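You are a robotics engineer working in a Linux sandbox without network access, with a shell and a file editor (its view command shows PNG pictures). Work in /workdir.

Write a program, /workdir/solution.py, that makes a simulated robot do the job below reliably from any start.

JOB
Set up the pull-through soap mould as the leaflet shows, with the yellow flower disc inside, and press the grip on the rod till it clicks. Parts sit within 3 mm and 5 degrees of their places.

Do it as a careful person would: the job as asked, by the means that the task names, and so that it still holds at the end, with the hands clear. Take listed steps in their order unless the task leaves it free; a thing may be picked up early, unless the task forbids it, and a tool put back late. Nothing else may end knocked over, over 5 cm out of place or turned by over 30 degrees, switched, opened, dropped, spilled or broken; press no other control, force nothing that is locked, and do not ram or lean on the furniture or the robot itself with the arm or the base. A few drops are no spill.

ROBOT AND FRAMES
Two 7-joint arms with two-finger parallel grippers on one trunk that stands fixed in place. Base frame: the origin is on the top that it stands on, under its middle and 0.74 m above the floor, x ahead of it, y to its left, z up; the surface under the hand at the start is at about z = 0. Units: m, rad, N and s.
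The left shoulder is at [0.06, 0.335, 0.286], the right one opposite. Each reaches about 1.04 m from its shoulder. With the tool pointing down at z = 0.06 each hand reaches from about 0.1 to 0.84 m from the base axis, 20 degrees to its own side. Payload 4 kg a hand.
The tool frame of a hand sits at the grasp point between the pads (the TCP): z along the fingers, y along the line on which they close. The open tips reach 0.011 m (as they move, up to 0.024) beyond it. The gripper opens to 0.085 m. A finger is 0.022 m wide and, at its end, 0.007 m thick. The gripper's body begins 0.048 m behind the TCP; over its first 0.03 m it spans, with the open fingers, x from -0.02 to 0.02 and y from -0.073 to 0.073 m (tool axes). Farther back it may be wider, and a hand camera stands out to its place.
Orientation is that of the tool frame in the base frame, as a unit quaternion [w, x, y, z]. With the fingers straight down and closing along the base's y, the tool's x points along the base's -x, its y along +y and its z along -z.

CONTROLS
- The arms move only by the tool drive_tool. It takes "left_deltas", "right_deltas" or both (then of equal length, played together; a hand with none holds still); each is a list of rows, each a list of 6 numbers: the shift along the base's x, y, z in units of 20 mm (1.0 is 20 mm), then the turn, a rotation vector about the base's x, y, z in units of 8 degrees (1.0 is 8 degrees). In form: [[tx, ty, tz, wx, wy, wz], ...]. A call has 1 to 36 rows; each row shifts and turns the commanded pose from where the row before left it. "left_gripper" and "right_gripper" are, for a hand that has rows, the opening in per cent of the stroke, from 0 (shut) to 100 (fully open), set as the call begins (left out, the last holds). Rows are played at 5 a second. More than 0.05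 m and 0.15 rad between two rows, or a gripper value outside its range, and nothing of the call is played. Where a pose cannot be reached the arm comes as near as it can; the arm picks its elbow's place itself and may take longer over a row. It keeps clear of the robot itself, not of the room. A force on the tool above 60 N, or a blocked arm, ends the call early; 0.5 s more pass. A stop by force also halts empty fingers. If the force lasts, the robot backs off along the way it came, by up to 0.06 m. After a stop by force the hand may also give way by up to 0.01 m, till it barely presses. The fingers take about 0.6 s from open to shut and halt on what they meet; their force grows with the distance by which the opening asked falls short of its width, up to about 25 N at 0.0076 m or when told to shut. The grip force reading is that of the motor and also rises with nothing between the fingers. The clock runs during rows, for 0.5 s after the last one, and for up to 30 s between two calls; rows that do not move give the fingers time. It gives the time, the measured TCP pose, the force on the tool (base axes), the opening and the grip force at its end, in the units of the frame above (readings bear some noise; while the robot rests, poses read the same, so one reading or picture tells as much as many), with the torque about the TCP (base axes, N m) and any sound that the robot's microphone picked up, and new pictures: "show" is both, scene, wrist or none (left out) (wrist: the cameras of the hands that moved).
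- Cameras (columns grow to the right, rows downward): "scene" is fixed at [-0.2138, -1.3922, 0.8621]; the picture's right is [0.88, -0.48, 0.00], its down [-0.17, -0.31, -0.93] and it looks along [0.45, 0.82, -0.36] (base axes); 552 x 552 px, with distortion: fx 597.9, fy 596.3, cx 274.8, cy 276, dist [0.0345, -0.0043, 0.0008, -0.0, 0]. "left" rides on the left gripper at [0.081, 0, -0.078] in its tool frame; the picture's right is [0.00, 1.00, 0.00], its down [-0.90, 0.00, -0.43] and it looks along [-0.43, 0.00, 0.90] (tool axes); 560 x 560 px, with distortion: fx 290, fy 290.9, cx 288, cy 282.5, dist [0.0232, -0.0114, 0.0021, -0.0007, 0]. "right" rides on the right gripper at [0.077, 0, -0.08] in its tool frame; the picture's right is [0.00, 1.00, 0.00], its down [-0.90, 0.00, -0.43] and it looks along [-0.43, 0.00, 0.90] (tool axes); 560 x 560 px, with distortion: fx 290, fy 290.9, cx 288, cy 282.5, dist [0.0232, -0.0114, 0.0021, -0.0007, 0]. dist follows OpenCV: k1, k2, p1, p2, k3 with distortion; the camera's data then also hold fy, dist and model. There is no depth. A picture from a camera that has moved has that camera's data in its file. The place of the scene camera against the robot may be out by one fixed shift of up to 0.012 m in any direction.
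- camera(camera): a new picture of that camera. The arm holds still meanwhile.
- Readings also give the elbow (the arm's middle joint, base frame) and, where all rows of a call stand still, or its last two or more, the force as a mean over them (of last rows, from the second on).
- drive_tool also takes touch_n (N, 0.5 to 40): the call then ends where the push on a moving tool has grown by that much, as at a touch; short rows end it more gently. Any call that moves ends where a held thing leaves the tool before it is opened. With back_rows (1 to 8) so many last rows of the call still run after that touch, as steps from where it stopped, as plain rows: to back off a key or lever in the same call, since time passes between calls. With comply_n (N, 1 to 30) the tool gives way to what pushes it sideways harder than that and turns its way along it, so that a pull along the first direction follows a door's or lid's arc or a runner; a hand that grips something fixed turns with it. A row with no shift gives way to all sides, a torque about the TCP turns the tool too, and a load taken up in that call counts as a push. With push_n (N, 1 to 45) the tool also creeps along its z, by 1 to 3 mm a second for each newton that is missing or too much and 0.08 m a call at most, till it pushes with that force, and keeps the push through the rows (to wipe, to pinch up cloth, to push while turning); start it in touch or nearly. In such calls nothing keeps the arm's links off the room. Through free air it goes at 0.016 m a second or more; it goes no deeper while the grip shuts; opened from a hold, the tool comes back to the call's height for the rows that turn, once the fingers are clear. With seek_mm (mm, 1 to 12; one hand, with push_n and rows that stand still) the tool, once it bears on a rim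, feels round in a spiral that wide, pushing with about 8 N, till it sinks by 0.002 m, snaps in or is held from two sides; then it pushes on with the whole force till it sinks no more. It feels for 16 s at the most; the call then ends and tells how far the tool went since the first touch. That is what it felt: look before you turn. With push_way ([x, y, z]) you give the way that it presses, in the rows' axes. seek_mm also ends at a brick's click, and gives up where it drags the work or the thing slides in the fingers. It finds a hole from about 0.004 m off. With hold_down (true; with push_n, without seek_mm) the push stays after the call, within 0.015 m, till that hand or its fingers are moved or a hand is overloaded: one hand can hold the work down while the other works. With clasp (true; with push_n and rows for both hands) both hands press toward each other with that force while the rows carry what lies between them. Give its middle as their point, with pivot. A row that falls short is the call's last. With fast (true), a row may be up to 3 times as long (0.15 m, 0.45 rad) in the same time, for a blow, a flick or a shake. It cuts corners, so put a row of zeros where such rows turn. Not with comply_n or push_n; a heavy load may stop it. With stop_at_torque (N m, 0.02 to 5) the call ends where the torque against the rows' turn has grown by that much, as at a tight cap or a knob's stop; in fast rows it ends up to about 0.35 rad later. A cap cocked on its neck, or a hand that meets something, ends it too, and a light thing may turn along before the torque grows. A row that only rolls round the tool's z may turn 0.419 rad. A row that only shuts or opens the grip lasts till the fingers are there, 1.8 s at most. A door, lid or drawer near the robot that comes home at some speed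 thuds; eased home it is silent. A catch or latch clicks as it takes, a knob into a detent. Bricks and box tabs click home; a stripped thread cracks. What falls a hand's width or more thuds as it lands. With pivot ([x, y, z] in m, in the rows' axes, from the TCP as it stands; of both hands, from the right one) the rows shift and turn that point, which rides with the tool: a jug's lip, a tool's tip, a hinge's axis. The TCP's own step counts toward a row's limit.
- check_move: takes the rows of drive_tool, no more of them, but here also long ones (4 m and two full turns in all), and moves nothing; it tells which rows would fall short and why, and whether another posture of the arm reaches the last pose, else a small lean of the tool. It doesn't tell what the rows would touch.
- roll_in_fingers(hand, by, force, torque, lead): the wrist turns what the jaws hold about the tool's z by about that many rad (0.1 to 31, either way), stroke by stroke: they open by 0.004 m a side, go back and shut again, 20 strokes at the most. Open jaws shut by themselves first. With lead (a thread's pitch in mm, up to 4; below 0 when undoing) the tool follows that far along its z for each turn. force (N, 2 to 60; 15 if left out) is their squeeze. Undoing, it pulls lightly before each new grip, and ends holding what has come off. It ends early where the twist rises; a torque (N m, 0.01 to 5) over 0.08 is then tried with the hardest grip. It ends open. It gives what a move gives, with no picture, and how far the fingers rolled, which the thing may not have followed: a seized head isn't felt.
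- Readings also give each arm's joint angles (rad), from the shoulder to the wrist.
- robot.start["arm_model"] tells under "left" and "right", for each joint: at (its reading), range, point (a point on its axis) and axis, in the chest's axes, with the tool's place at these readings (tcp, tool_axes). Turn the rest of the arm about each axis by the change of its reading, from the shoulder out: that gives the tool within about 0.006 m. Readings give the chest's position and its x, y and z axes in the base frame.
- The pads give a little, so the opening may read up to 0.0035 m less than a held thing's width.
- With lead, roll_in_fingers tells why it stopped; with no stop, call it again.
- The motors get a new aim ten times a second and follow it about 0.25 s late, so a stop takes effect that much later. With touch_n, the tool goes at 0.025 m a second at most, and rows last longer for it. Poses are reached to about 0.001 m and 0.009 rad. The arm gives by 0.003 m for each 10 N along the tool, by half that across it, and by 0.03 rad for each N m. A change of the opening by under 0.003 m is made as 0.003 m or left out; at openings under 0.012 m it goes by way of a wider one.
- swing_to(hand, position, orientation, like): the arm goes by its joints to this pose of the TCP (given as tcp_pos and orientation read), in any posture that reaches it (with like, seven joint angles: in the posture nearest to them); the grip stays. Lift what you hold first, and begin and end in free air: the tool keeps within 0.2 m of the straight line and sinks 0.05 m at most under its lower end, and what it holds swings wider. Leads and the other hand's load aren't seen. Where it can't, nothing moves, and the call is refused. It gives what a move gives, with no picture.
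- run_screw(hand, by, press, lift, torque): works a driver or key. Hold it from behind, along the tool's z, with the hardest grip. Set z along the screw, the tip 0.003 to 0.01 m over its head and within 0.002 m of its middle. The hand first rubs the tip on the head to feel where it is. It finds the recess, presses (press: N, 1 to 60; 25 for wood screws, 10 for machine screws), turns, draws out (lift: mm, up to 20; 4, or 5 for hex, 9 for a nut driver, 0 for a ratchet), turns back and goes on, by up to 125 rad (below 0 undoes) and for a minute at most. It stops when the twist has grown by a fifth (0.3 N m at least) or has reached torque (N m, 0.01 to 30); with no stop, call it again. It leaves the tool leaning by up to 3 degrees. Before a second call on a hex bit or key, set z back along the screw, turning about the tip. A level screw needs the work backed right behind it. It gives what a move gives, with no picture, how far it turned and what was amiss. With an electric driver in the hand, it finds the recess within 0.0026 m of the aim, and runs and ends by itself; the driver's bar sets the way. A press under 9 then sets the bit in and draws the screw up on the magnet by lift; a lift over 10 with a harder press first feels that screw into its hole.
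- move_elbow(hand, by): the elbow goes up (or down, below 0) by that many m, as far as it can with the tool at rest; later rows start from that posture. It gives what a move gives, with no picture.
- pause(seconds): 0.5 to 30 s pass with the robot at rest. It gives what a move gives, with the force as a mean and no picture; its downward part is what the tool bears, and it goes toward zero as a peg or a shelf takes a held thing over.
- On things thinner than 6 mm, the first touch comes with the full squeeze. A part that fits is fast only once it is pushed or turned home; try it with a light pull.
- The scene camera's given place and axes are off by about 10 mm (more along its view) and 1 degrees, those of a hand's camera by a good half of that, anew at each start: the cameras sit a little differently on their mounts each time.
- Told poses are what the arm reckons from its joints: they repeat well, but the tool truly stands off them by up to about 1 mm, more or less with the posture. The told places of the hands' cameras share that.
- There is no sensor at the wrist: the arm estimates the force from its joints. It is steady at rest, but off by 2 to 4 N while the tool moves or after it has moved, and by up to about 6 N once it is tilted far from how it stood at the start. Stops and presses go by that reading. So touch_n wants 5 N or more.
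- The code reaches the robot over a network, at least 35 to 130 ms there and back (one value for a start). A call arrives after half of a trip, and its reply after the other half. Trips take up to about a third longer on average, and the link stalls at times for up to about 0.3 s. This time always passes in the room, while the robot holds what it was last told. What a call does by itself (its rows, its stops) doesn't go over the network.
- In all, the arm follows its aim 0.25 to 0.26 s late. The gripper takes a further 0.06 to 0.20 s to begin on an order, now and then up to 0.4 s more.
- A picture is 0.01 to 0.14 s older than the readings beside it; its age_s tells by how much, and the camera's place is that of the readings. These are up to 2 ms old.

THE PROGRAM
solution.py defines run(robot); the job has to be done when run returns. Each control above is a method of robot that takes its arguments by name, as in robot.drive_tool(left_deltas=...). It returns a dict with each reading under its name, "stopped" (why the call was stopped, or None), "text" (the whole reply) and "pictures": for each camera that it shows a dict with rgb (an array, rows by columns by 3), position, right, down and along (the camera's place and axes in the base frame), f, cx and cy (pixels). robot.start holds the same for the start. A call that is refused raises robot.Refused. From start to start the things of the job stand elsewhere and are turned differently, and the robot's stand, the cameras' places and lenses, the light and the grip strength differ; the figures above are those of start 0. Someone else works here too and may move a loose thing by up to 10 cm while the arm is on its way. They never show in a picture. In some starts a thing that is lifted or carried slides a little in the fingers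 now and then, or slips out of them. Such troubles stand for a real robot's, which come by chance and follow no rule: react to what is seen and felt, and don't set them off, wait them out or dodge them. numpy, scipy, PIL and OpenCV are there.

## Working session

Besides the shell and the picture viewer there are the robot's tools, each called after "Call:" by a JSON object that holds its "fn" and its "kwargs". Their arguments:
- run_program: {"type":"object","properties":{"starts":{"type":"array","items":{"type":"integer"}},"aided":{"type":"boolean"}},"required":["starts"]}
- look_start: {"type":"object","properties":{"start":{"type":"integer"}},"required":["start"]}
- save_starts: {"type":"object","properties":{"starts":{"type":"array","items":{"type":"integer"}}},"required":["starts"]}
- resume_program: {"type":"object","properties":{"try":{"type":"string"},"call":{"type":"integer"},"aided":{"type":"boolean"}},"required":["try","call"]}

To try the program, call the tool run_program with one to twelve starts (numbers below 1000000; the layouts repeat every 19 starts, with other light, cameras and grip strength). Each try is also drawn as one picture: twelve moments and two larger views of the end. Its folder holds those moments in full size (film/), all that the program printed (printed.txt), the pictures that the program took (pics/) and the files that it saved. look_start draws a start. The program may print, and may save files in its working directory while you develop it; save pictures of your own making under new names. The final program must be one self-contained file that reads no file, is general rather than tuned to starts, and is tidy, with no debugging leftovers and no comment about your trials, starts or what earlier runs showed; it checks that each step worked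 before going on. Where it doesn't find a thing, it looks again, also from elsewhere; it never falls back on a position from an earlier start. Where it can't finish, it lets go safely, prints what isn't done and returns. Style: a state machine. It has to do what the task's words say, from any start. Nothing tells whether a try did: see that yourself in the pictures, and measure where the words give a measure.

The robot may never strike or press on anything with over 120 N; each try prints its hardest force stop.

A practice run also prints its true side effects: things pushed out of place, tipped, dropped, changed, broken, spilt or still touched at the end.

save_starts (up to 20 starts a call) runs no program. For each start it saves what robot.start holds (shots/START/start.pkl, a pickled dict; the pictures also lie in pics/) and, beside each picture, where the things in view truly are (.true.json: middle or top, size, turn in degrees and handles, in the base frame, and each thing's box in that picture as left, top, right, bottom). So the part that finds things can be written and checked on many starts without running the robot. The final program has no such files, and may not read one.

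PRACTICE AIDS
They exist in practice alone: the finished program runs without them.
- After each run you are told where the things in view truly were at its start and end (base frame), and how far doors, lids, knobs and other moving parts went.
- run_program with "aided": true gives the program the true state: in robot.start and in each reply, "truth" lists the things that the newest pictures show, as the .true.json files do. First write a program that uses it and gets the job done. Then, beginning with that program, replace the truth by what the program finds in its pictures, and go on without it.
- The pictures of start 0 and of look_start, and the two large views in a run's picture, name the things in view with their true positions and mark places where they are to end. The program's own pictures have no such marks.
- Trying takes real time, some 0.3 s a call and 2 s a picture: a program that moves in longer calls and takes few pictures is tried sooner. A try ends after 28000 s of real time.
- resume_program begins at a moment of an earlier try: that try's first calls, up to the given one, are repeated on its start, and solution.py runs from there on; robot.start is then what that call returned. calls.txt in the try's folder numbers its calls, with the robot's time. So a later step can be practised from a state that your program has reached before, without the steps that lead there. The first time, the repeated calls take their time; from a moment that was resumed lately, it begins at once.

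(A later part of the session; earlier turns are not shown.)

```bash
cd /workdir && cat src/f_hand.py src/g_cell.py
```

```text
# ----------------------------------------------------------------------------
# One arm
# ----------------------------------------------------------------------------

TOUCHED, LET_GO = "as much as was asked", "left the tool"
GIVE = 0.0002       # how far the arm gives sideways, in m for each N
FIRM, HARDEST = 20, 45      # presses, in N


class Trouble(Exception):
    """A step did not go as planned."""


class Refusal(Trouble):
    """The robot refused a call, and nothing moved."""


class Missing(Trouble):
    """A thing is not where it was thought to be."""

    def __init__(self, name, why):
        super().__init__(f"the {name} {why}")
        self.name = name


def lined_up(body, place, axis):
    """The body's pose at this place and along this axis, turned as little as can be."""
    return pose(place, swing(body.axis, axis) @ body.pose[:3, :3])


class Hand:
    """An arm with its gripper, its camera and its load; readings is shared by both arms."""

    def __init__(self, robot, readings, side):
        self.robot, self.readings, self.side = robot, readings, side
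        self.outward = 1 if side == "left" else -1
        self.kinematics = Kinematics(robot.start, side)
        self.lens = Lens()
        self.load, self.grasp, self.way_out = None, None, []
        self.clicks = 0

    def reading(self, name):
        return np.array(self.readings[f"{self.side}_{name}"], float)

    @property
    def pose(self):
        return pose(self.reading("tcp_pos"), Rotation.from_quat(np.roll(self.reading("orientation"), -1)).as_matrix())

    @property
    def posture(self):
        return self.reading("joint angles")

    @property
    def opening(self):
        return float(self.reading("opening"))

    def boxes(self):
        """The hand as blocks in the base frame."""
        tool = self.pose
        return [Block(tool @ frame, half) for frame, half in hand_boxes(self.opening)]

    def limbs(self):
        """The arm as blocks in the base frame."""
        tool, points, _ = (a[0] for a in self.kinematics.forward(self.posture[None]))
        joints = [self.kinematics.shoulder * [1, 1, 0], points[1], points[3], points[5], apply(tool, -0.145 * UP)]
        return [Block(pose((a + b) / 2, swing(UP, unit(b - a))), (0.048, 0.048, norm(b - a) / 2 + end))
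                for a, b, end in zip(joints, joints[1:], (0, 0.05, 0.05, 0))]

    def bulk(self, postures):
        """The arm and its hand in these postures as obstacles."""
        tools, centres, radii = self.kinematics.links(postures)
        return [Balls(centres.reshape(-1, 3), np.tile(radii, len(postures)))] + [
            Block.between((-0.055, -0.075, -0.17), (0.1, 0.075, 0.025), tool) for tool in tools]

    def points(self, opening=None, pitch=0.02):
        """Points on the hand and its load in the tool frame."""
        points = hand_points(self.opening if opening is None else opening, pitch)
        return np.vstack([points, apply(self.grasp, self.load.shape.skin)]) if self.load else points

    def bringing(self, where):
        """The tool pose that puts the load there."""
        return where @ inverse(self.grasp)

    def call(self, control, **arguments):
        """Use a control; gives why it was stopped, unless that or a lost load is a Trouble."""
        try:
            reply = getattr(self.robot, control)(**arguments)
        except self.robot.Refused as refusal:
            raise Refusal(f"{control} was refused: {refusal}") from None
        self.readings.update(reply)
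        self.clicks += any(sound in str(reply.get("heard")) for sound in ("click", "snap"))
        stopped = reply["stopped"] or ""
        if self.load:
            self.load.pose = self.pose @ self.grasp
            if self.opening < 0.0025 or LET_GO in stopped:
                body, self.load = self.load, None
                raise Missing(body.name, "slipped out of the fingers")
        if stopped and LET_GO not in stopped and TOUCHED not in stopped:
            raise Trouble(f"the {self.side} arm {stopped}")
        return stopped

    def picture(self):
        self.call("camera", camera=self.side)
        return self.readings["pictures"][self.side]

    def rows(self, rows, **options):
        return self.call("drive_tool", **{f"{self.side}_deltas": np.asarray(rows, float).tolist()}, **options)

    def drive(self, goal, pace=0.01, **options):
        """Go straight to the goal by so many m a row; tells whether a touch ended the move."""
        for _ in range(3):
            tool = self.pose
            shift, turn = goal[:3, 3] - tool[:3, 3], rotation_vector(goal[:3, :3] @ tool[:3, :3].T)
            count = min(int(max(norm(shift) / pace, norm(turn) / 0.06)) + 1, 36)
            stopped = self.rows([np.r_[shift / 0.02, np.degrees(turn) / 8] / count] * count, **options)
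            if LET_GO not in stopped:
                break
        return TOUCHED in stopped

    def lower(self, guide, heights, axis):
        """Take the load down through these heights on the guide's axis, putting its lower end right at each."""
        for step, height in enumerate(heights):
            goal = self.bringing(lined_up(self.load, guide.at(height), axis))
            if self.drive(shifted(self.pose, guide.at(height) - self.load.place) if step else goal, touch_n=10):
                raise Trouble(f"the {self.load.name} caught on its way down")

    def set_fingers(self, opening):
        self.rows(np.zeros((2, 6)), **{f"{self.side}_gripper": float(np.clip(100 * opening / STROKE, 0, 100))})

    def push(self, level, least):
        """Press down step by step: till a click, or till the hand rests at this level with at least so many N.

        Under load the arm bows sideways. Each step makes up for that, and the load is taken off the way it came.
        """
        start, idle, clicks = self.pose[:3, 3], self.reading("force"), self.clicks
        place, aim, force = start, start, np.zeros(3)
        while self.clicks == clicks and force[2] < HARDEST and place[2] > level - 0.005 and aim[2] > level - 0.025:
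            step = np.r_[(start - place + GIVE * force)[:2], -0.0015]
            self.rows([np.r_[step / 0.02, 0, 0, 0]])
            sunk = place[2] - self.pose[2, 3]
            place, aim, force = self.pose[:3, 3], aim + step, self.reading("force") - idle
            print("   step", np.round(1000 * (place - [*start[:2], level]), 1), np.round(1000 * (aim - place), 1), force.round(1), self.opening)
            if force[2] > least and sunk < 0.0006 and place[2] < level + 0.0015:
                break
        self.drive(shifted(self.pose, place - aim))
        print("   eased", np.round(1000 * (self.pose[:3, 3] - [*start[:2], level]), 1), (self.reading("force") - idle).round(1))

    def withdraw(self):
        """Go back out of the work the way that was noted on entering it."""
        while self.way_out:
            self.drive(self.way_out.pop())

    def swing(self, q, splits=4):
        """Go to this posture by the joints, in halves if the robot will not do it at once."""
        tool = self.kinematics.forward(q[None])[0][0]
        orientation = np.roll(Rotation.from_matrix(tool[:3, :3]).as_quat(), 1)
        try:
            for _ in range(2):
                if not self.call("swing_to", hand=self.side, position=tool[:3, 3].tolist(),
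                                 orientation=orientation.tolist(), like=q.tolist()):
                    return
        except Refusal:
            if not splits:
                raise
            self.swing((self.posture + q) / 2, splits - 1)
            self.swing(q, splits - 1)

    def swing_along(self, path):
        """Go through the postures, in pieces short enough for the tool to run nearly straight."""
        for start, goal in zip(path, path[1:]):
            places = self.kinematics.forward(np.linspace(start, goal, 9))[0][:, :3, 3]
            bow = np.linalg.norm(places - np.linspace(places[0], places[-1], 9), axis=1).max()
            for q in np.linspace(start, goal, int(np.sqrt(bow / 0.045)) + 2)[1:]:
                self.swing(q)


# ----------------------------------------------------------------------------
# The workplace
# ----------------------------------------------------------------------------

# Viewpoints of the left hand over the board, mirrored for the right: azimuth, slant, distance, and aim from its middle.
SURVEY = ((180, 22, 0.41, 0.02, 0.17), (270, 26, 0.38, 0, 0.2), (0, 22, 0.37, -0.08, 0.13), (60, 45, 0.4, -0.04, 0.03))
PARKING = {"left": ((0.27, 0.51, 0.28), (0.13, 0.59, 0.28)), "right": ((0.27, -0.31, 0.28), (0.2, -0.52, 0.32))}
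THINGS = ("foot", "cap", "spout", "disc", "star", "wheel", "pipe", "collar", "grip", "rod")


def eye_at(target, distance, azimuth, slant):
    return target + distance * about("z", azimuth) @ about("y", slant) @ UP


def camera_on(target, distance, azimuth, slant, roll=0):
    """The tool pose whose camera looks at the target from this azimuth, so many degrees off the vertical."""
    axes = leaning(azimuth, slant - angle(CAMERA_VIEW, UP)) @ rotation(CAMERA_VIEW * np.radians(roll))
    return pose(eye_at(target, distance, azimuth, slant) - axes @ CAMERA_PLACE, axes)


def resting(body):
    """Expect the body to stand level on the bench or the board, if it seems to."""
    seen = body.pose
    for level in (0, BOARD_TOP):
        if body.tilt < 1.5 and abs(body.place[2] - level) < 0.004 and body.name != "foot":
            body.pose = pose([*body.place[:2], level], swing(body.axis, UP) @ seen[:3, :3])
            body.expect((30, 30, 0.15), (0.2, 0.2, 30)).pose = seen
            return body
    return body.expect((30, 30, 30), (30, 30, 30))


class Cell:
    """The two arms, and what is known of the things around them."""

    def __init__(self, robot):
        readings = dict(robot.start)
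        self.robot = robot
        self.hands = [Hand(robot, readings, side) for side in SIDES]
        self.things, self.lost, self.last_seen = {}, list(THINGS), {}
        self.board = self.leaflet = None
        self.doubt = 0

    def other(self, hand):
        return self.hands[hand is self.hands[0]]

    def screens(self, hands):
        return [block for hand in hands for block in hand.boxes() + hand.limbs()] + (
            standing_things(self.leaflet.pose) if self.leaflet else [])

    def view(self, hand, picture):
        eye = np.array(picture["position"])
        return View(picture, hand.lens, [block for block in self.screens(self.hands) if block.distance(eye) > 0.025])

    def look(self, hand):
        return self.view(hand, hand.picture())

    def obstacles(self, hand, without=(), other_arm=True, margin=0.003):
        found = room(self.leaflet.pose) + standing_things(self.leaflet.pose) + fixtures(self.board.pose)
        if self.lost:
            found.append(Block.between((0.1, -0.4, 0), (0.7, 0.7, np.clip(hand.pose[2, 3] - 0.06, 0, 0.14))))
        for body in self.things.values():
            if body is not hand.load and body not in without:
                found += solids(body, margin * (3 if body.name == "rod" else 1))
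        other = self.other(hand)
        found.append(pedestal(other.kinematics))
        return found + (other.bulk(other.posture[None]) if other_arm else [])

    def space(self, hand):
        return Space(hand.kinematics, self.obstacles(hand), hand.points())

    def travel(self, hand, options):
        """Take the hand to the start of the best run that a path leads to, and give the option taken."""
        refused = []
        for _ in range(4 if options else 0):
            ranked = [option._replace(cost=option.cost + effort(option.posture - hand.posture) * (1 if hand.load else 0.4)
                                      + sum(4 * np.exp(-5 * effort(option.posture - q)) for q in refused)
                                      + (len(refused) + self.doubt) * RANDOM.random()) for option in options]
            way = self.space(hand).path(hand.posture, sorted(ranked, key=lambda option: option.cost))
            if way is None:
                break
            try:
                hand.swing_along(way[1])
                return way[0]
            except Refusal:
                refused.append(way[0].posture)
        raise Trouble(f"there is no free way for the {hand.side} arm")

    def standings(self, hand, poses, penalty=0.0, avoid=()):
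        """The arm's options for standing at one of these poses in free air."""
        space, poses = Space(hand.kinematics, self.obstacles(hand) + list(avoid), hand.points()), np.array(poses)
        return space.options(poses[:, None], penalty + np.where(space.hand_room(poses) < 0.018, 10, 0))

    def rise(self, hand):
        """Take the hand straight up from among the things, as far as there is room."""
        hand.withdraw()
        space, q, goal = self.space(hand), hand.posture[None], hand.pose
        least = np.minimum(space.rooms(q) - MM, 0.015)
        while goal[2, 3] < 0.2:
            q, reached = hand.kinematics.follow(q, shifted(goal, 0.02 * UP)[None])
            if not reached[0] or hand.kinematics.slack(q)[0] < 0.08 or (space.rooms(q) < least).any():
                break
            goal = shifted(goal, 0.02 * UP)
        hand.drive(goal, pace=0.02)

    def park(self, hand, coming=()):
        """Take the hand and its elbow out to their own side, clear of the work and of the other arm's coming postures."""
        def aside(q):
            elbow = hand.kinematics.forward(q[None])[1][0, 3]
            return hand.outward * (elbow - hand.kinematics.shoulder)[1] > -0.04

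        def crowding(q):
            if not coming:
                return 0
            return max(0.01 - Space(other.kinematics, hand.bulk(q[None]), points).rooms(np.array(coming)).min(), 0)

        other, places = self.other(hand), PARKING[hand.side]
        points = other.points()
        hand.withdraw()
        there = any(norm(hand.pose[:3, 3] - place) < 0.06 for place in places)
        if there and aside(hand.posture) and not crowding(hand.posture):
            return
        stands = list(itertools.product(range(len(places)), range(0, 360, 30), (0, 0.04)))
        poses = [pose(places[rank] + UP * up, leaning(azimuth, 0)) for rank, azimuth, up in stands]
        options = self.standings(hand, poses, np.array([2.0 * rank for rank, _, _ in stands]))
        self.travel(hand, [option._replace(cost=option.cost + 600 * crowding(option.posture))
                           for option in options if aside(option.posture)])

    def make_room(self, hand, options=()):
        """Park the other hand, clear of the best of this one's options; park this one first if it is in the way."""
        coming = [option.posture for option in sorted(options, key=lambda option: option.cost)[:3]]
        try:
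            self.park(self.other(hand), coming)
        except Trouble:
            self.park(hand)
            self.park(self.other(hand), coming)

    def look_from(self, hand, target, azimuth, slant, distance):
        """A view of the target from about there."""
        changes = list(itertools.product((0, -15, 15, -30, 30), (0, 0.03, 0.06)))
        poses = [camera_on(target, distance + more, azimuth + turn, slant) for turn, more in changes]
        self.travel(hand, self.standings(hand, poses, np.array([abs(turn) / 20 + 30 * more for turn, more in changes])))
        return self.look(hand)

    def look_around(self, hand, bodies, points, slants, avoid=()):
        """Two clear views of these points on the bodies, from sides at about a right angle."""
        target = (points.min(axis=0) + points.max(axis=0)) / 2
        nearest = max(0.2, 2.3 * np.linalg.norm(points - target, axis=1).max())
        screens = self.screens([self.other(hand)])
        others = [body for body in self.things.values() if body not in bodies]
        stands = list(itertools.product((nearest, nearest + 0.05), range(0, 360, 15), slants))
        penalties = [8 * hidden(eye_at(target, *stand), points, screens, others).mean() + 8 * stand[0]
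                     + 2 * max(-heading(stand[1])[1] * hand.outward, 0) for stand in stands]
        rolls = (0, -60, 60, 180)
        poses = [camera_on(target, *stand, roll) for stand in stands for roll in rolls]
        options = self.standings(hand, poses, np.repeat(penalties, len(rolls)), avoid)[:600]
        if not options:
            raise Trouble(f"the {hand.side} hand has no place to look from")
        costs, indices, postures = columns(options)
        azimuths = np.radians([stands[index // len(rolls)][1] for index in indices])
        alike = 6 * np.cos(azimuths[:, None] - azimuths) ** 2
        extra, views = (costs + alike + 0.4 * effort(postures[:, None] - postures)).min(axis=1), []
        for _ in range(2):
            chosen = self.travel(hand, [option._replace(cost=cost) for option, cost in zip(options, costs + extra)])
            extra = alike[np.argmax(indices == chosen.index)]
            views.append(self.look(hand))
        return views

    def find_sheets(self):
        """Draw the hands back from the shelf, and find the board and the leaflet; turn the hands till they show."""
        views = [self.view(hand, self.robot.start["pictures"][hand.side]) for hand in self.hands]
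        for hand, view in zip(self.hands, views):
            view.balance()
            hand.drive(shifted(hand.pose, [-0.05, 0, 0]), pace=0.02)
        for turn in (40, 40, -120, 0):
            self.board, self.leaflet = (find_sheet(name, views) for name in ("board", "leaflet"))
            if self.board and self.leaflet:
                return True
            for hand in self.hands:
                hand.drive(hand.pose @ pose(axes=about("z", turn)))
                views.append(self.look(hand))
        return False

    def survey(self):
        """Views of the whole board from both hands."""
        views = []
        self.park(self.hands[1])
        for hand in self.hands:
            for azimuth, slant, distance, x, y in SURVEY:
                with contextlib.suppress(Trouble):
                    views.append(self.look_from(hand, self.board.place + [x, y * hand.outward, 0],
                                                azimuth * hand.outward, slant, distance))
            self.park(hand)
        return views

    def calibrate(self, views):
        """Find the things in the views, and with their help how the cameras sit on the hands."""
        lenses = [hand.lens for hand in self.hands]
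        marks = [next((body.expect((15, 15, 3), (3, 3, 10)) for body in sketches(name, views, levels=(BOARD_TOP,))
                       if body.tilt < 1), None) for name in ("foot", "cap", "star", "wheel")]
        fit([body for body in marks if body], views, (15, 12, 8, 5, 4, 3), lenses=lenses, play=MM)
        for name in THINGS:
            body = find(name, views, list(self.things.values()), standing_things(self.leaflet.pose))
            if body:
                self.things[name] = resting(body)
                self.lost.remove(name)
        fit(list(self.things.values()), views, (5, 4, 3, 2, 2), lenses=lenses, play=MM / 2)
        fit([self.board], views, (8, 5, 3), self.things.values(), play=MM)

    def review(self, views, names):
        """Forget those of the named things that the views should show, but do not."""
        for name in [name for name in names if name in self.things]:
            body = copy.copy(self.things[name])
            fit([body.expect((2, 2, 1), (1, 1, 1))], views, (5, 3, 2), self.things.values())
            if body.seen > 60 and body.support < 0.2:
                self.forget(name)

    def forget(self, name):
        """Put a thing on the list of those to be looked for."""
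        if name in self.things:
            self.last_seen[name] = self.things.pop(name).middle
        if name not in self.lost:
            self.lost.append(name)

    def look_for(self, name):
        """Look where a thing was last seen, and then over the bench part by part; gives the views."""
        near = [self.last_seen[name][:2]] if name in self.last_seen else []
        views = []
        for aim in near + [(0.42, 0.45), (0.4, -0.25), (0.25, 0.25), (0.22, -0.05), (0.42, 0.1)]:
            hand = min(self.hands, key=lambda hand: (hand.load is not None, (0.1 - aim[1]) * hand.outward))
            self.make_room(hand)
            for azimuth in np.array([180, 270 * hand.outward, 0]) + 35 * self.doubt:
                with contextlib.suppress(Trouble):
                    views.append(self.look_from(hand, np.array([*aim, 0]), azimuth, 22, 0.33))
            body = find(name, views[-6:], list(self.things.values()), standing_things(self.leaflet.pose))
            if body:
                self.things[name] = body
                break
        return views
```

Call:
{"fn": "run_program", "kwargs": {"starts": [58,63,68,75,78,81,83,86], "aided": true}}

```text
start 58: the program ran to its end; ended at 863 s after 413 calls; force stops 0; side effects: none; picture: runs/029_start58/film.png
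truly, at the start (base frame, m): column mould foot middle [0.17, -0.073, 0.027], turned 91.0 degrees; mould end cap middle [0.357, 0.212, 0.023], turned 165.0 degrees; pull rod middle [0.38, -0.039, 0.032], turned 1.0 degrees; flower pattern disc middle [0.282, 0.321, 0.018], turned 2.0 degrees; mould pipe middle [0.382, 0.419, 0.069], turned 94.0 degrees; guide collar middle [0.21, 0.027, 0.018], turned -94.0 degrees; pouring spout middle [0.302, -0.175, 0.019], turned 50.0 degrees; rod grip middle [0.361, 0.118, 0.022], turned -176.0 degrees; leaflet middle [0.53, 0.135, 0.133], turned -90.0 degrees; column mould kit board middle [0.282, 0.137, 0.018], turned -89.0 degrees; star pattern disc middle [0.235, 0.239, 0.018], turned -89.0 degrees; leaflet middle [0.506, 0.135, 0.773], turned 90.0 degrees; leaflet middle [0.506, -0.293, 0.773], turned 90.0 degrees; wheel pattern disc middle [0.232, 0.383, 0.018], turned -89.0 degrees
truly, at the end (base frame, m): column mould foot middle [0.217, -0.073, 0.028], turned 90.0 degrees; mould end cap middle [0.217, -0.074, 0.049], turned 107.0 degrees; pull rod middle [0.217, -0.075, 0.132], turned -115.0 degrees; mould pipe middle [0.217, -0.074, 0.103], turned -131.0 degrees; guide collar middle [0.217, -0.074, 0.159], turned 121.0 degrees; pouring spout middle [0.217, -0.073, 0.177], turned 80.0 degrees; rod grip middle [0.217, -0.075, 0.226], turned -174.0 degrees; wheel pattern disc middle [0.235, 0.381, 0.018], turned -87.0 degrees; star pattern disc middle [0.244, 0.238, 0.018], turned -86.0 degrees
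The mould is set up.

start 63: the program ran to its end; ended at 1039 s after 439 calls; force stops 0; side effects: none; picture: runs/029_start63/film.png
truly, at the start (base frame, m): column mould foot middle [0.269, 0.071, 0.028], turned -90.0 degrees; mould end cap middle [0.401, 0.208, 0.023], turned -143.0 degrees; pull rod middle [0.424, -0.106, 0.032], turned 0.0 degrees; flower pattern disc middle [0.2, 0.282, 0.018], turned 12.0 degrees; mould pipe middle [0.371, 0.313, 0.069], turned 61.0 degrees; guide collar middle [0.224, -0.034, 0.018], turned 112.0 degrees; pouring spout middle [0.356, -0.158, 0.033], turned 7.0 degrees; rod grip middle [0.354, -0.017, 0.022], turned 89.0 degrees; star pattern disc middle [0.283, 0.174, 0.018], turned -90.0 degrees; column mould kit board middle [0.329, 0.071, 0.018], turned -90.0 degrees; wheel pattern disc middle [0.283, 0.318, 0.018], turned -90.0 degrees; leaflet middle [0.58, 0.085, 0.133], turned -90.0 degrees; leaflet middle [0.556, 0.085, 0.773], turned 90.0 degrees
truly, at the end (base frame, m): column mould foot middle [0.269, 0.071, 0.028], turned -90.0 degrees; mould end cap middle [0.269, 0.072, 0.049], turned -83.0 degrees; pull rod middle [0.269, 0.072, 0.132], turned 136.0 degrees; mould pipe middle [0.269, 0.072, 0.103], turned 46.0 degrees; guide collar middle [0.269, 0.072, 0.159], turned -142.0 degrees; pouring spout middle [0.269, 0.072, 0.177], turned 67.0 degrees; rod grip middle [0.424, -0.027, 0.02], turned -97.0 degrees; wheel pattern disc middle [0.283, 0.318, 0.018], turned -90.0 degrees; star pattern disc middle [0.283, 0.174, 0.018], turned -90.0 degrees
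carry (rod): the rod was dropped for practice
carry (grip): the grip was dropped for practice
fetch (grip): the grip cannot be taken by either hand
fetch (grip): the grip cannot be taken by either hand
fetch (grip): the grip cannot be taken by either hand
fetch (grip): the grip cannot be taken by either hand
fetch (grip): the grip cannot be taken by either hand
fetch (grip): the grip cannot be taken by either hand
fetch (grip): the grip cannot be taken by either hand
fetch (grip): the grip cannot be taken by either hand
fetch (grip): the grip cannot be taken by either hand
Not done: the grip.

start 68: the program ran to its end; ended at 955 s after 413 calls; force stops 0; side effects: none; picture: runs/029_start68/film.png
truly, at the start (base frame, m): column mould foot middle [0.312, 0.065, 0.028], turned 72.0 degrees; mould end cap middle [0.394, 0.24, 0.023], turned 99.0 degrees; pull rod middle [0.424, -0.093, 0.032], turned 0.0 degrees; flower pattern disc middle [0.465, 0.353, 0.016], turned 150.0 degrees; mould pipe middle [0.358, 0.33, 0.069], turned 61.0 degrees; guide collar middle [0.259, -0.062, 0.018], turned 95.0 degrees; pouring spout middle [0.345, -0.156, 0.033], turned -113.0 degrees; rod grip middle [0.352, 0.171, 0.022], turned 134.0 degrees; star pattern disc middle [0.285, 0.188, 0.018], turned -90.0 degrees; column mould kit board middle [0.33, 0.085, 0.018], turned -90.0 degrees; leaflet middle [0.582, 0.063, 0.133], turned -92.0 degrees; wheel pattern disc middle [0.285, 0.332, 0.018], turned -90.0 degrees; leaflet middle [0.556, 0.085, 0.773], turned 90.0 degrees
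truly, at the end (base frame, m): column mould foot middle [0.312, 0.065, 0.028], turned 72.0 degrees; mould end cap middle [0.313, 0.065, 0.049], turned -146.0 degrees; pull rod middle [0.312, 0.065, 0.132], turned 135.0 degrees; mould pipe middle [0.313, 0.065, 0.103], turned 73.0 degrees; guide collar middle [0.312, 0.065, 0.159], turned 31.0 degrees; pouring spout middle [0.313, 0.065, 0.177], turned 179.0 degrees; rod grip middle [0.312, 0.064, 0.226], turned -45.0 degrees; wheel pattern disc middle [0.285, 0.332, 0.018], turned -90.0 degrees; star pattern disc middle [0.285, 0.188, 0.018], turned -90.0 degrees
carry (cap): the cap was dropped for practice
carry (rod): the rod was dropped for practice
carry (grip): the grip was dropped for practice
The mould is set up.

start 75: the program ran to its end; ended at 803 s after 403 calls; force stops 0; side effects: none; picture: runs/029_start75/film.png
truly, at the start (base frame, m): column mould foot middle [0.208, 0.189, 0.026], turned -89.0 degrees; mould end cap middle [0.411, 0.256, 0.023], turned -140.0 degrees; pull rod middle [0.424, 0.007, 0.032], turned 0.0 degrees; flower pattern disc middle [0.276, 0.071, 0.018], turned -16.0 degrees; mould pipe middle [0.366, 0.471, 0.069], turned 38.0 degrees; guide collar middle [0.276, -0.101, 0.018], turned -131.0 degrees; pouring spout middle [0.37, -0.042, 0.033], turned -81.0 degrees; rod grip middle [0.364, 0.148, 0.022], turned 171.0 degrees; wheel pattern disc middle [0.285, 0.432, 0.018], turned -90.0 degrees; leaflet middle [0.578, 0.174, 0.133], turned -89.0 degrees; column mould kit board middle [0.33, 0.185, 0.018], turned -90.0 degrees; star pattern disc middle [0.285, 0.288, 0.018], turned -90.0 degrees
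truly, at the end (base frame, m): column mould foot middle [0.236, 0.19, 0.028], turned -88.0 degrees; mould end cap middle [0.236, 0.19, 0.049], turned -124.0 degrees; pull rod middle [0.236, 0.19, 0.132], turned 171.0 degrees; mould pipe middle [0.236, 0.19, 0.103], turned 40.0 degrees; guide collar middle [0.236, 0.191, 0.159], turned 80.0 degrees; pouring spout middle [0.236, 0.191, 0.177], turned -34.0 degrees; rod grip middle [0.236, 0.19, 0.226], turned -175.0 degrees; wheel pattern disc middle [0.285, 0.432, 0.018], turned -90.0 degrees; star pattern disc middle [0.285, 0.288, 0.018], turned -90.0 degrees; column mould kit board middle [0.33, 0.185, 0.018], turned -90.0 degrees
aim (spout): the spout caught on its way down
The mould is set up.

start 78: the program ran to its end; ended at 836 s after 385 calls; force stops 0; side effects: none; picture: runs/029_start78/film.png
truly, at the start (base frame, m): column mould foot middle [0.263, 0.176, 0.028], turned -91.0 degrees; mould end cap middle [0.416, 0.171, 0.023], turned 13.0 degrees; pull rod middle [0.415, -0.004, 0.032], turned -1.0 degrees; flower pattern disc middle [0.219, 0.302, 0.018], turned -177.0 degrees; mould pipe middle [0.382, 0.462, 0.069], turned 72.0 degrees; guide collar middle [0.207, -0.05, 0.018], turned 54.0 degrees; pouring spout middle [0.202, 0.072, 0.033], turned 77.0 degrees; rod grip middle [0.429, 0.264, 0.022], turned -163.0 degrees; leaflet middle [0.584, 0.163, 0.133], turned -90.0 degrees; column mould kit board middle [0.323, 0.175, 0.018], turned -91.0 degrees; star pattern disc middle [0.279, 0.279, 0.018], turned -91.0 degrees; wheel pattern disc middle [0.28, 0.423, 0.018], turned -91.0 degrees; leaflet middle [0.556, 0.613, 0.773], turned 90.0 degrees
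truly, at the end (base frame, m): column mould foot middle [0.263, 0.176, 0.028], turned -91.0 degrees; mould end cap middle [0.263, 0.176, 0.049], turned -2.0 degrees; pull rod middle [0.263, 0.176, 0.132], turned -67.0 degrees; mould pipe middle [0.263, 0.177, 0.103], turned 102.0 degrees; guide collar middle [0.263, 0.176, 0.159], turned -6.0 degrees; pouring spout middle [0.263, 0.177, 0.177], turned 15.0 degrees; rod grip middle [0.263, 0.176, 0.226], turned -133.0 degrees; wheel pattern disc middle [0.28, 0.423, 0.018], turned -91.0 degrees; star pattern disc middle [0.279, 0.279, 0.018], turned -91.0 degrees; column mould kit board middle [0.323, 0.175, 0.018], turned -91.0 degrees
carry (rod): the rod slipped out of the fingers
set_aside (rod): the rod slipped out of the fingers
The mould is set up.

start 81: the program ran to its end; ended at 809 s after 388 calls; force stops 0; side effects: none; picture: runs/029_start81/film.png
truly, at the start (base frame, m): column mould foot middle [0.27, 0.085, 0.028], turned -90.0 degrees; mould end cap middle [0.36, -0.05, 0.023], turned -52.0 degrees; pull rod middle [0.424, -0.093, 0.032], turned 0.0 degrees; flower pattern disc middle [0.428, 0.364, 0.018], turned -159.0 degrees; mould pipe middle [0.353, 0.307, 0.069], turned 63.0 degrees; guide collar middle [0.203, -0.021, 0.018], turned 3.0 degrees; pouring spout middle [0.362, -0.158, 0.033], turned 78.0 degrees; rod grip middle [0.448, 0.107, 0.022], turned 45.0 degrees; leaflet middle [0.578, 0.084, 0.133], turned -90.0 degrees; star pattern disc middle [0.285, 0.188, 0.018], turned -90.0 degrees; wheel pattern disc middle [0.285, 0.332, 0.018], turned -90.0 degrees; column mould kit board middle [0.33, 0.085, 0.018], turned -90.0 degrees; leaflet middle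 [0.556, 0.085, 0.773], turned 90.0 degrees
truly, at the end (base frame, m): column mould foot middle [0.27, 0.085, 0.028], turned -90.0 degrees; mould end cap middle [0.27, 0.085, 0.049], turned -154.0 degrees; pull rod middle [0.27, 0.085, 0.132], turned 156.0 degrees; mould pipe middle [0.27, 0.086, 0.103], turned 70.0 degrees; guide collar middle [0.27, 0.086, 0.159], turned -178.0 degrees; pouring spout middle [0.271, 0.086, 0.177], turned 124.0 degrees; rod grip middle [0.27, 0.085, 0.226], turned 0.0 degrees; wheel pattern disc middle [0.285, 0.332, 0.018], turned -90.0 degrees; star pattern disc middle [0.285, 0.188, 0.018], turned -90.0 degrees
carry (pipe): the pipe slipped out of the fingers
The mould is set up.

start 83: the program ran to its end; ended at 801 s after 376 calls; force stops 0; side effects: none; picture: runs/029_start83/film.png
truly, at the start (base frame, m): column mould foot middle [0.27, 0.135, 0.028], turned -90.0 degrees; mould end cap middle [0.378, 0.182, 0.023], turned 180.0 degrees; pull rod middle [0.424, -0.043, 0.032], turned 0.0 degrees; flower pattern disc middle [0.219, 0.281, 0.018], turned 100.0 degrees; mould pipe middle [0.361, 0.371, 0.069], turned -109.0 degrees; guide collar middle [0.201, 0.018, 0.018], turned -70.0 degrees; pouring spout middle [0.312, -0.132, 0.033], turned 105.0 degrees; rod grip middle [0.371, 0.099, 0.022], turned 149.0 degrees; wheel pattern disc middle [0.285, 0.382, 0.018], turned -90.0 degrees; star pattern disc middle [0.285, 0.238, 0.018], turned -90.0 degrees; leaflet middle [0.58, 0.135, 0.133], turned -90.0 degrees; column mould kit board middle [0.33, 0.135, 0.018], turned -90.0 degrees
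truly, at the end (base frame, m): column mould foot middle [0.27, 0.135, 0.028], turned -90.0 degrees; mould end cap middle [0.27, 0.135, 0.049], turned 134.0 degrees; pull rod middle [0.27, 0.136, 0.132], turned 134.0 degrees; mould pipe middle [0.27, 0.135, 0.103], turned -94.0 degrees; guide collar middle [0.27, 0.136, 0.159], turned 50.0 degrees; pouring spout middle [0.27, 0.136, 0.177], turned -60.0 degrees; rod grip middle [0.27, 0.136, 0.226], turned 118.0 degrees; wheel pattern disc middle [0.285, 0.382, 0.018], turned -90.0 degrees; star pattern disc middle [0.285, 0.238, 0.018], turned -90.0 degrees
aim (grip): the grip cannot be made out in the hand
aim (grip): the grip cannot be made out in the hand
The mould is set up.

start 86: the program ran to its end; ended at 749 s after 361 calls; force stops 0; side effects: none; picture: runs/029_start86/film.png
truly, at the start (base frame, m): column mould foot middle [0.32, 0.07, 0.028], turned 20.0 degrees; mould end cap middle [0.373, 0.189, 0.023], turned -89.0 degrees; pull rod middle [0.422, -0.103, 0.032], turned 1.0 degrees; flower pattern disc middle [0.439, 0.333, 0.018], turned -109.0 degrees; mould pipe middle [0.342, 0.358, 0.069], turned 112.0 degrees; guide collar middle [0.189, 0.036, 0.016], turned -64.0 degrees; pouring spout middle [0.209, -0.099, 0.033], turned -98.0 degrees; rod grip middle [0.355, -0.128, 0.022], turned -69.0 degrees; wheel pattern disc middle [0.276, 0.319, 0.018], turned -89.0 degrees; star pattern disc middle [0.278, 0.175, 0.018], turned -89.0 degrees; leaflet middle [0.58, 0.085, 0.133], turned -90.0 degrees; column mould kit board middle [0.325, 0.073, 0.018], turned -89.0 degrees
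truly, at the end (base frame, m): column mould foot middle [0.32, 0.07, 0.028], turned 20.0 degrees; mould end cap middle [0.32, 0.07, 0.049], turned 111.0 degrees; pull rod middle [0.32, 0.07, 0.132], turned 125.0 degrees; mould pipe middle [0.32, 0.07, 0.103], turned 100.0 degrees; guide collar middle [0.32, 0.071, 0.159], turned -119.0 degrees; pouring spout middle [0.319, 0.071, 0.177], turned 41.0 degrees; rod grip middle [0.32, 0.07, 0.226], turned -64.0 degrees; wheel pattern disc middle [0.276, 0.319, 0.018], turned -89.0 degrees; star pattern disc middle [0.278, 0.175, 0.018], turned -89.0 degrees
seat (rod): the rod caught on the cap
The mould is set up.
```

View /workdir/runs/029_start63/film.png

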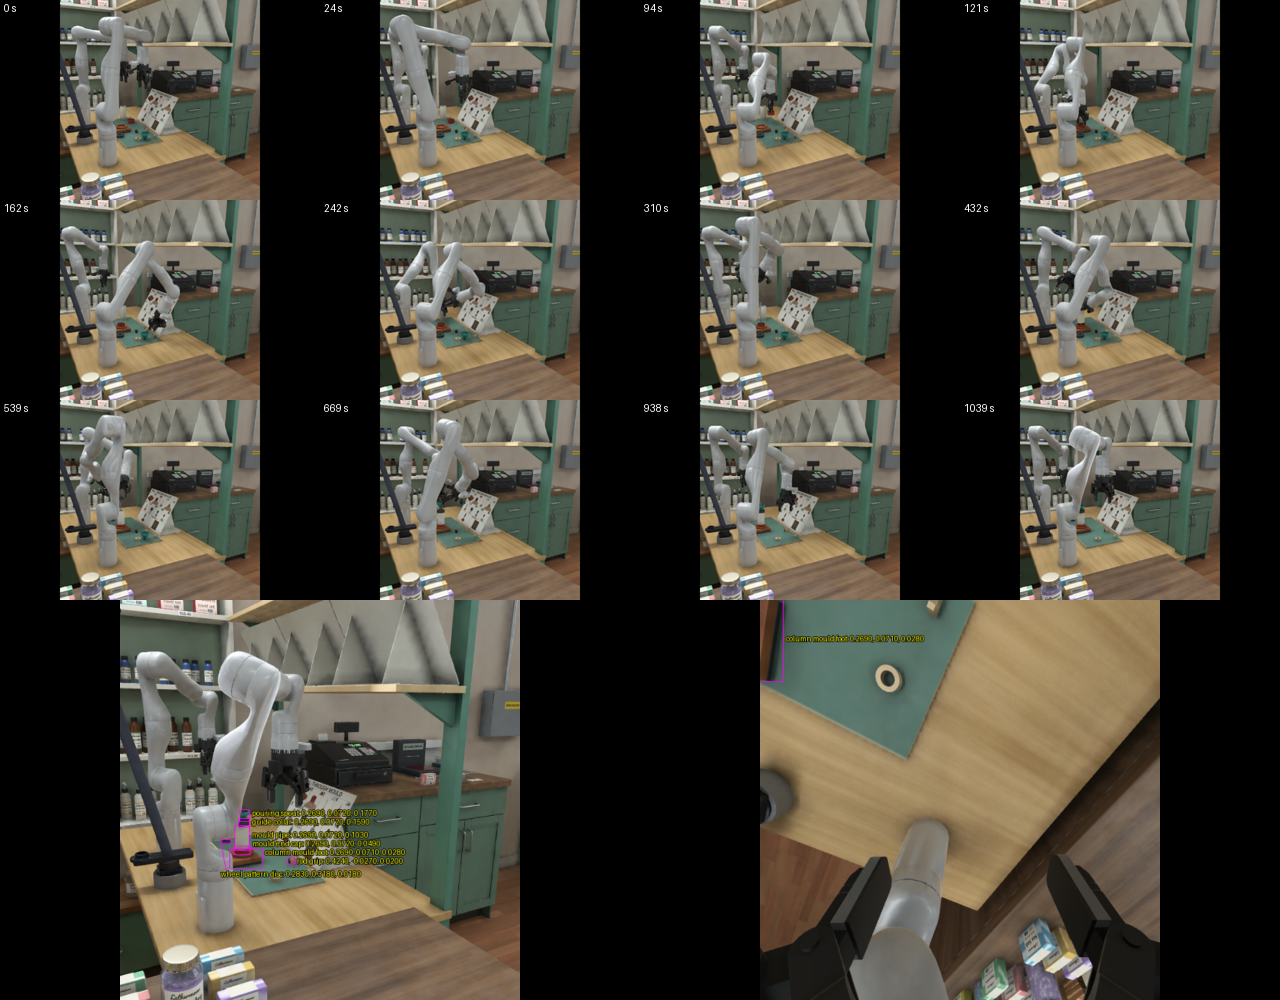

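```bash
cd /workdir && for s in 58 63 68 75 78 81 83 86; do echo "== $s"; grep -c "" runs/029_start$s/log.txt; grep -n -i "leant\|RESULT\|touch \|eased" runs/029_start$s/log.txt | cut -c1-170; done
```

```text
== 58
163
17:   touch False proud 0.1 [-0.5  0.9  9.7]
29:   eased [-0.1 -0.4 -4.9] [-0.6 -0.2 -0.2]
34:RESULT cap [ 0.3 -0.5 -0.5] 0.5
49:   touch False proud -0.7 [0.6 0.9 2.7]
54:RESULT rod [ 0.7 -0.9  0.3] 0.3
65:   touch False proud -1.3 [-1.1  0.3  0.4]
71:RESULT disc [ 0.7 -1.1  0.4] 0.2
85:   touch False proud 0.3 [-0.4  2.2 10.1]
93:   eased [ 0.1 -0.3 -0.3] [-0.6 -2.  -2. ]
99:RESULT pipe [ 0.7 -0.8  0.4] 0.2
116:   touch True proud 0.0 [-2.7 -0.5  1.8]
122:RESULT collar [-0.1 -0.   0. ] 0.1
138:   touch True proud 0.6 [-0.8  0.5  1.6]
144:RESULT spout [ 0.9  0.  -0.1] 0.7
156:   touch False proud -1.0 [-0.7 -3.1  8.2]
161:RESULT grip [ 0.2 -0.8 -0.4] 0.1
== 63
181
12:   touch False proud 0.6 [0.6 0.  6.9]
23:   eased [ 0.1 -0.1 -4.9] [ 2.6 -0.7  1.2]
28:RESULT cap [ 0.   0.7 -0.3] 0.4
47:   touch False proud -0.3 [-1.5 -1.8  1.1]
52:RESULT rod [0.8 0.7 0.5] 0.2
63:   touch False proud -0.6 [-0.6  0.3  0.6]
69:RESULT disc [0.1 1.2 0.2] 0.1
83:   touch False proud 0.6 [-1.3 -4.6 11.6]
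91:   eased [-0.1  0.5  0.4] [ 1.1  4.3 -1.4]
97:RESULT pipe [0.1 0.4 0.5] 0.3
111:   touch False proud 0.5 [ 1.2 -0.1 11.4]
117:RESULT collar [ 0.1  1.5 -0.1] 0.4
132:   touch True proud 0.8 [ 1.1 -0.2  2.1]
138:RESULT spout [0.3 0.5 0.1] 0.2
== 68
180
19:   touch False proud 0.3 [ 0.5  1.4 10. ]
29:   eased [ 0.2 -0.4 -5.1] [-2.  -0.8 -1.4]
34:RESULT cap [-0.5 -0.5 -0.4] 0.7
53:   touch False proud -0.4 [0.9 1.  1.9]
58:RESULT rod [-0.4 -0.1  0.3] 0.1
69:   touch False proud -1.2 [ 0.8 -1.  -1.6]
75:RESULT disc [-0.2  0.4  0.1] 0.2
90:   touch True proud 0.6 [-0.1  0.5  2.7]
99:   eased [-0.5  0.5  0.3] [1.7 2.  0.1]
105:RESULT pipe [-0.6 -0.6  0.4] 0.4
119:   touch False proud -0.2 [-2.3 -1.4  8.4]
125:RESULT collar [ 0.5 -0.6 -0.2] 0.2
139:   touch False proud -0.0 [-0.3  0.8  7.3]
145:RESULT spout [-0.1 -0.6  0.1] 0.1
163:   touch False proud 0.4 [ 1.5 -0.7  7.2]
173:   eased [-0.2 -0.3 -0.6] [-2.5 -2.6  1.1]
178:RESULT grip [-0.5 -0.2 -0.6] 0.1
== 75
193
17:   touch False proud 0.4 [-2.5 -2.8  8.3]
31:   eased [ 0.5  0.2 -4.5] [ 2.2  1.8 -0.9]
36:RESULT cap [ 0.1  0.7 -0.3] 0.5
47:   touch False proud -0.6 [-1.5 -2.7 -0.3]
52:RESULT rod [0.6 0.3 0.2] 0.1
63:   touch False proud -1.1 [-0.5  0.2  1.5]
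69:RESULT disc [0.7 0.3 0.5] 0.3
86:   touch True proud 15.8 [-0.6 -1.  -1.2]
105:   eased [-0.1  0.6  0.6] [-0.6  0.3 -1.9]
111:RESULT pipe [ 0.5 -0.1  0.4] 0.5
126:   touch False proud 0.1 [-1.5 -1.2  6.8]
132:RESULT collar [ 0.3  1.4 -0. ] 0.1
154:   touch False proud 0.9 [-1.2 -0.5  6.3]
160:RESULT spout [ 0.9  1.7 -0.1] 0.4
171:   touch False proud 0.7 [-1.8 -0.3  7. ]
186:   eased [-0.4  0.  -0.9] [-0.8 -1.4  3.7]
191:RESULT grip [-0.   0.4 -0.2] 0.3
== 78
190
12:   touch False proud 0.3 [ 0.2 -0.7  6.9]
23:   eased [ 0.   0.  -0.8] [-0.3 -2.1  1.4]
28:RESULT cap [-0.1  0.6 -0.2] 0.6
58:   touch False proud -0.5 [2.1 0.  1.1]
63:RESULT rod [0.9 0.7 0.4] 0.1
74:   touch False proud -0.4 [1.2 0.2 1. ]
80:RESULT disc [0.9 1.2 0.4] 0.2
100:   touch True proud 16.1 [ 1.  -0.7  0.5]
120:   eased [0.  0.  0.3] [ 0.8  2.8 -1.1]
126:RESULT pipe [0.4 0.1 0.5] 0.2
145:   touch False proud 0.6 [ 0.3 -0.6  7.9]
151:RESULT collar [-0.   0.1  0. ] 0.1
165:   touch False proud 0.5 [-0.1 -1.8  8.3]
171:RESULT spout [ 0.   1.1 -0.2] 0.2
183:   touch True proud -0.2 [0.7 1.1 2.7]
188:RESULT grip [ 0.9  0.3 -0.4] 0.1
== 81
179
13:   touch True proud 6.5 [0.7 0.1 4.5]
29:   eased [-0.2  0.2 -5.3] [-2.7 -0.5 -1.2]
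34:RESULT cap [ 0.3  0.4 -0.2] 0.6
45:   touch False proud 0.2 [-1.9 -0.6  4.7]
50:RESULT rod [0.  0.  0.8] 0.2
62:   touch False proud -1.2 [ 0.9 -1.   0.5]
68:RESULT disc [ 0.8  0.2 -0. ] 0.1
93:   touch True proud 1.8 [-0.8  0.7  2.8]
101:   eased [-0.1  1.1  1.3] [ 0.4 -0.3 -1. ]
107:RESULT pipe [ 0.3 -0.2  0.5] 0.6
123:   touch True proud 0.5 [-2.5 -1.8  3.3]
129:RESULT collar [-0.1  0.2  0.1] 0.3
144:   touch True proud 0.7 [-2.5 -0.9  0.4]
150:RESULT spout [ 1.   0.4 -0. ] 0.0
161:   touch False proud 0.5 [ 1.3 -0.7  7.9]
172:   eased [ 0.1 -0.1 -2. ] [1.  0.3 1.5]
177:RESULT grip [-0.1 -0.   0.2] 0.1
== 83
187
13:   touch True proud 4.2 [-0.5  3.5 -5.5]
25:   eased [0.3 0.4 0. ] [-2.5 -0.9  1.5]
30:RESULT cap [-0.1  0.3  0. ] 0.8
41:   touch False proud 0.1 [ 4.1  1.7 -3.4]
46:RESULT rod [0.5 0.5 0.8] 0.4
57:   touch False proud -0.5 [ 1.2  1.9 -2.8]
63:RESULT disc [0.2 1.  0.8] 0.2
78:   touch True proud 13.5 [ 1.   1.1 -8.2]
96:   eased [0.1 0.5 0.7] [-0.2  4.   0.6]
102:RESULT pipe [-0.1  0.   0.8] 0.8
116:   touch False proud 0.3 [-1.7 -0.1  6.3]
122:RESULT collar [0.2 1.7 0.1] 0.3
136:   touch False proud 0.7 [-0.4  0.8 12.3]
142:RESULT spout [ 0.   1.2 -0.2] 0.3
167:   touch False proud 0.8 [0.3 1.6 5.9]
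180:   eased [ 0.9  0.4 -1. ] [-0.5  0.8  1.5]
185:RESULT grip [ 0.4  1.2 -0.2] 0.1
== 86
179
13:   touch True proud 6.0 [-0.3 -0.4  1.3]
28:   eased [-0.5  0.  -5. ] [ 0.  -2.2 -0.1]
33:RESULT cap [ 0.3  0.4 -0.2] 0.7
46:   touch True proud 3.1 [-3.3  0.7  0.1]
55:   touch False proud -0.7 [-3.   0.8 -0.7]
60:RESULT rod [0.1 0.5 0.3] 0.2
71:   touch False proud -0.9 [-2.9 -0.7  0. ]
77:RESULT disc [1.1 0.2 0. ] 0.2
92:   touch True proud 4.8 [-3.6  1.6 -8.7]
103:   eased [ 0.4 -0.2  0.7] [-0.2  2.   3.7]
109:RESULT pipe [-0.3  0.1  1. ] 0.3
124:   touch True proud 1.0 [-2.  -0.3  1.3]
130:RESULT collar [0.2 0.6 0.4] 0.2
145:   touch True proud 1.2 [0.7 1.4 2.4]
151:RESULT spout [0.3 0.5 0.1] 0.2
162:   touch False proud 1.1 [ 0.5  0.4 12. ]
172:   eased [ 0.3  0.  -0.1] [-1.7  0.3  0.4]
177:RESULT grip [ 0.6 -0.6  0.2] 0.1
```

```bash
cd /workdir && sed -n 138,181p runs/029_start63/log.txt | cut -c1-220; ls runs/029_start63 | tail -30; ls runs/029_start63/pics | tail -20; sed -n 12,30p runs/029_start63/log.txt | cut -c1-200
```

```text
RESULT spout [0.3 0.5 0.1] 0.2
== fetch grip left #318 t694 real 757
  fit71 #324 | grip d[-0.7 0.6 0.0] 0.0° t0.0 s0.62/107 err[-1.0 -1.3 -0.5] T0
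  fit72 #326 | grip d[-0.0 0.1 0.1] 0.0° t0.0 s0.66/133 err[-1.0 -1.2 -0.4] T0
  fit73 #328 | grip d[0.1 -0.0 0.1] 0.0° t0.0 s0.61/148 err[-0.9 -1.2 -0.3] T0
carry (grip): the grip was dropped for practice
== recover grip right #332 t723 real 779
== search grip right #336 t728 real 782
== fetch grip right #342 t752 real 796
fetch (grip): the grip cannot be taken by either hand
== recover grip right #342 t752 real 798
== search grip right #346 t758 real 801
== fetch grip right #352 t786 real 816
fetch (grip): the grip cannot be taken by either hand
== recover grip right #352 t786 real 817
== search grip right #356 t791 real 820
== fetch grip right #363 t818 real 835
fetch (grip): the grip cannot be taken by either hand
== recover grip right #363 t818 real 839
== search grip right #367 t826 real 842
== fetch grip right #373 t854 real 859
fetch (grip): the grip cannot be taken by either hand
== recover grip right #373 t854 real 860
== search grip right #377 t860 real 862
== fetch grip right #383 t888 real 878
fetch (grip): the grip cannot be taken by either hand
== recover grip right #383 t888 real 879
== search grip right #387 t893 real 882
== fetch grip right #393 t911 real 893
fetch (grip): the grip cannot be taken by either hand
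== recover grip right #393 t911 real 894
== search grip right #397 t916 real 897
== fetch grip right #405 t941 real 911
fetch (grip): the grip cannot be taken by either hand
== recover grip right #405 t941 real 912
== search grip right #409 t946 real 915
== fetch grip right #417 t967 real 928
fetch (grip): the grip cannot be taken by either hand
== recover grip right #417 t967 real 929
== search grip right #421 t973 real 932
== fetch grip right #430 t1012 real 953
fetch (grip): the grip cannot be taken by either hand
== give_up grip right #430 t1012 real 955
Not done: the grip.
s0234.pkl
s0236.pkl
s0258.pkl
s0262.pkl
s0267.pkl
s0278.pkl
s0281.pkl
s0308.pkl
s0312.pkl
s0318.pkl
s0332.pkl
s0336.pkl
s0342.pkl
s0346.pkl
s0352.pkl
s0356.pkl
s0363.pkl
s0367.pkl
s0373.pkl
s0377.pkl
s0383.pkl
s0387.pkl
s0393.pkl
s0397.pkl
s0405.pkl
s0409.pkl
s0417.pkl
s0421.pkl
s0430.pkl
solution.py
441_right.json
441_right.png
447_right.json
447_right.png
450_right.json
450_right.png
454_right.json
454_right.png
460_right.json
460_right.png
463_right.json
463_right.png
466_right.json
466_right.png
472_right.json
472_right.png
478_right.json
478_right.png
480_right.json
480_right.png
   touch False proud 0.6 [0.6 0.  6.9]
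   step [0.  0.  0.3] [ 0.   0.  -1.2] [-1.9 -1.8  2.5] 0.0568
   step [-0.1 -0.1  0.1] [-0.3 -0.3 -2.5] [-0.8 -3.8  6.3] 0.0568
   step [-0.1 -0.1  0.1] [-0.3 -0.9 -4. ] [-1.5 -2.2  7.8] 0.0568
   step [-0.1 -0.1  0.1] [-0.5 -1.3 -5.5] [-1.9 -2.9 11.2] 0.0568
   step [-0.1 -0.1  0.1] [-0.8 -1.7 -7. ] [-2.3 -3.7 14. ] 0.0568
   step [-0.2 -0.2 -0.6] [-1.1 -2.3 -7.8] [-2.5 -2.7 13.8] 0.0568
   step [ 0.   0.  -2.2] [-1.6 -2.8 -7.7] [ 1.3 -1.4 15.1] 0.0568
   step [ 0.1 -0.2 -3.4] [-1.4 -2.9 -8. ] [ 1.2 -0.8 15.3] 0.0568
   step [ 0.  -0.1 -4.9] [-1.2 -3.  -8. ] [ 1.1 -0.8 17. ] 0.0568
   step [ 0.1 -0.1 -4.9] [-1.1 -3.  -9.5] [ 0.2 -0.9 21.3] 0.0568
   eased [ 0.1 -0.1 -4.9] [ 2.6 -0.7  1.2]
== inspect cap right #61 t131 real 210
  fit7 #67 | foot d[0.5 -0.1 0.3] 0.1° t0.0 s0.58/895 err[0.4 -0.8 0.5] T0
  among8 #67 | cap d[0.4 0.4 0.3] 0.3° t0.3 s0.70/505 err[0.7 -1.4 1.2] T0
  fit9 #67 | foot d[0.0 -0.2 0.0] 0.1° t0.1 s0.57/892 err[0.4 -1.0 0.5] T0 | cap d[-0.2 0.0 -0.6] 0.1° t0.4 s0.69/504 err[0.5 -1.4 0.7] T0
RESULT cap [ 0.   0.7 -0.3] 0.4
== fetch rod right #67 t153 real 225
  fit10 #70 | rod d[-0.6 -0.4 0.0] 0.0° t89.7 s0.64/259 err[0.3 -2.1 0.8] T90
```

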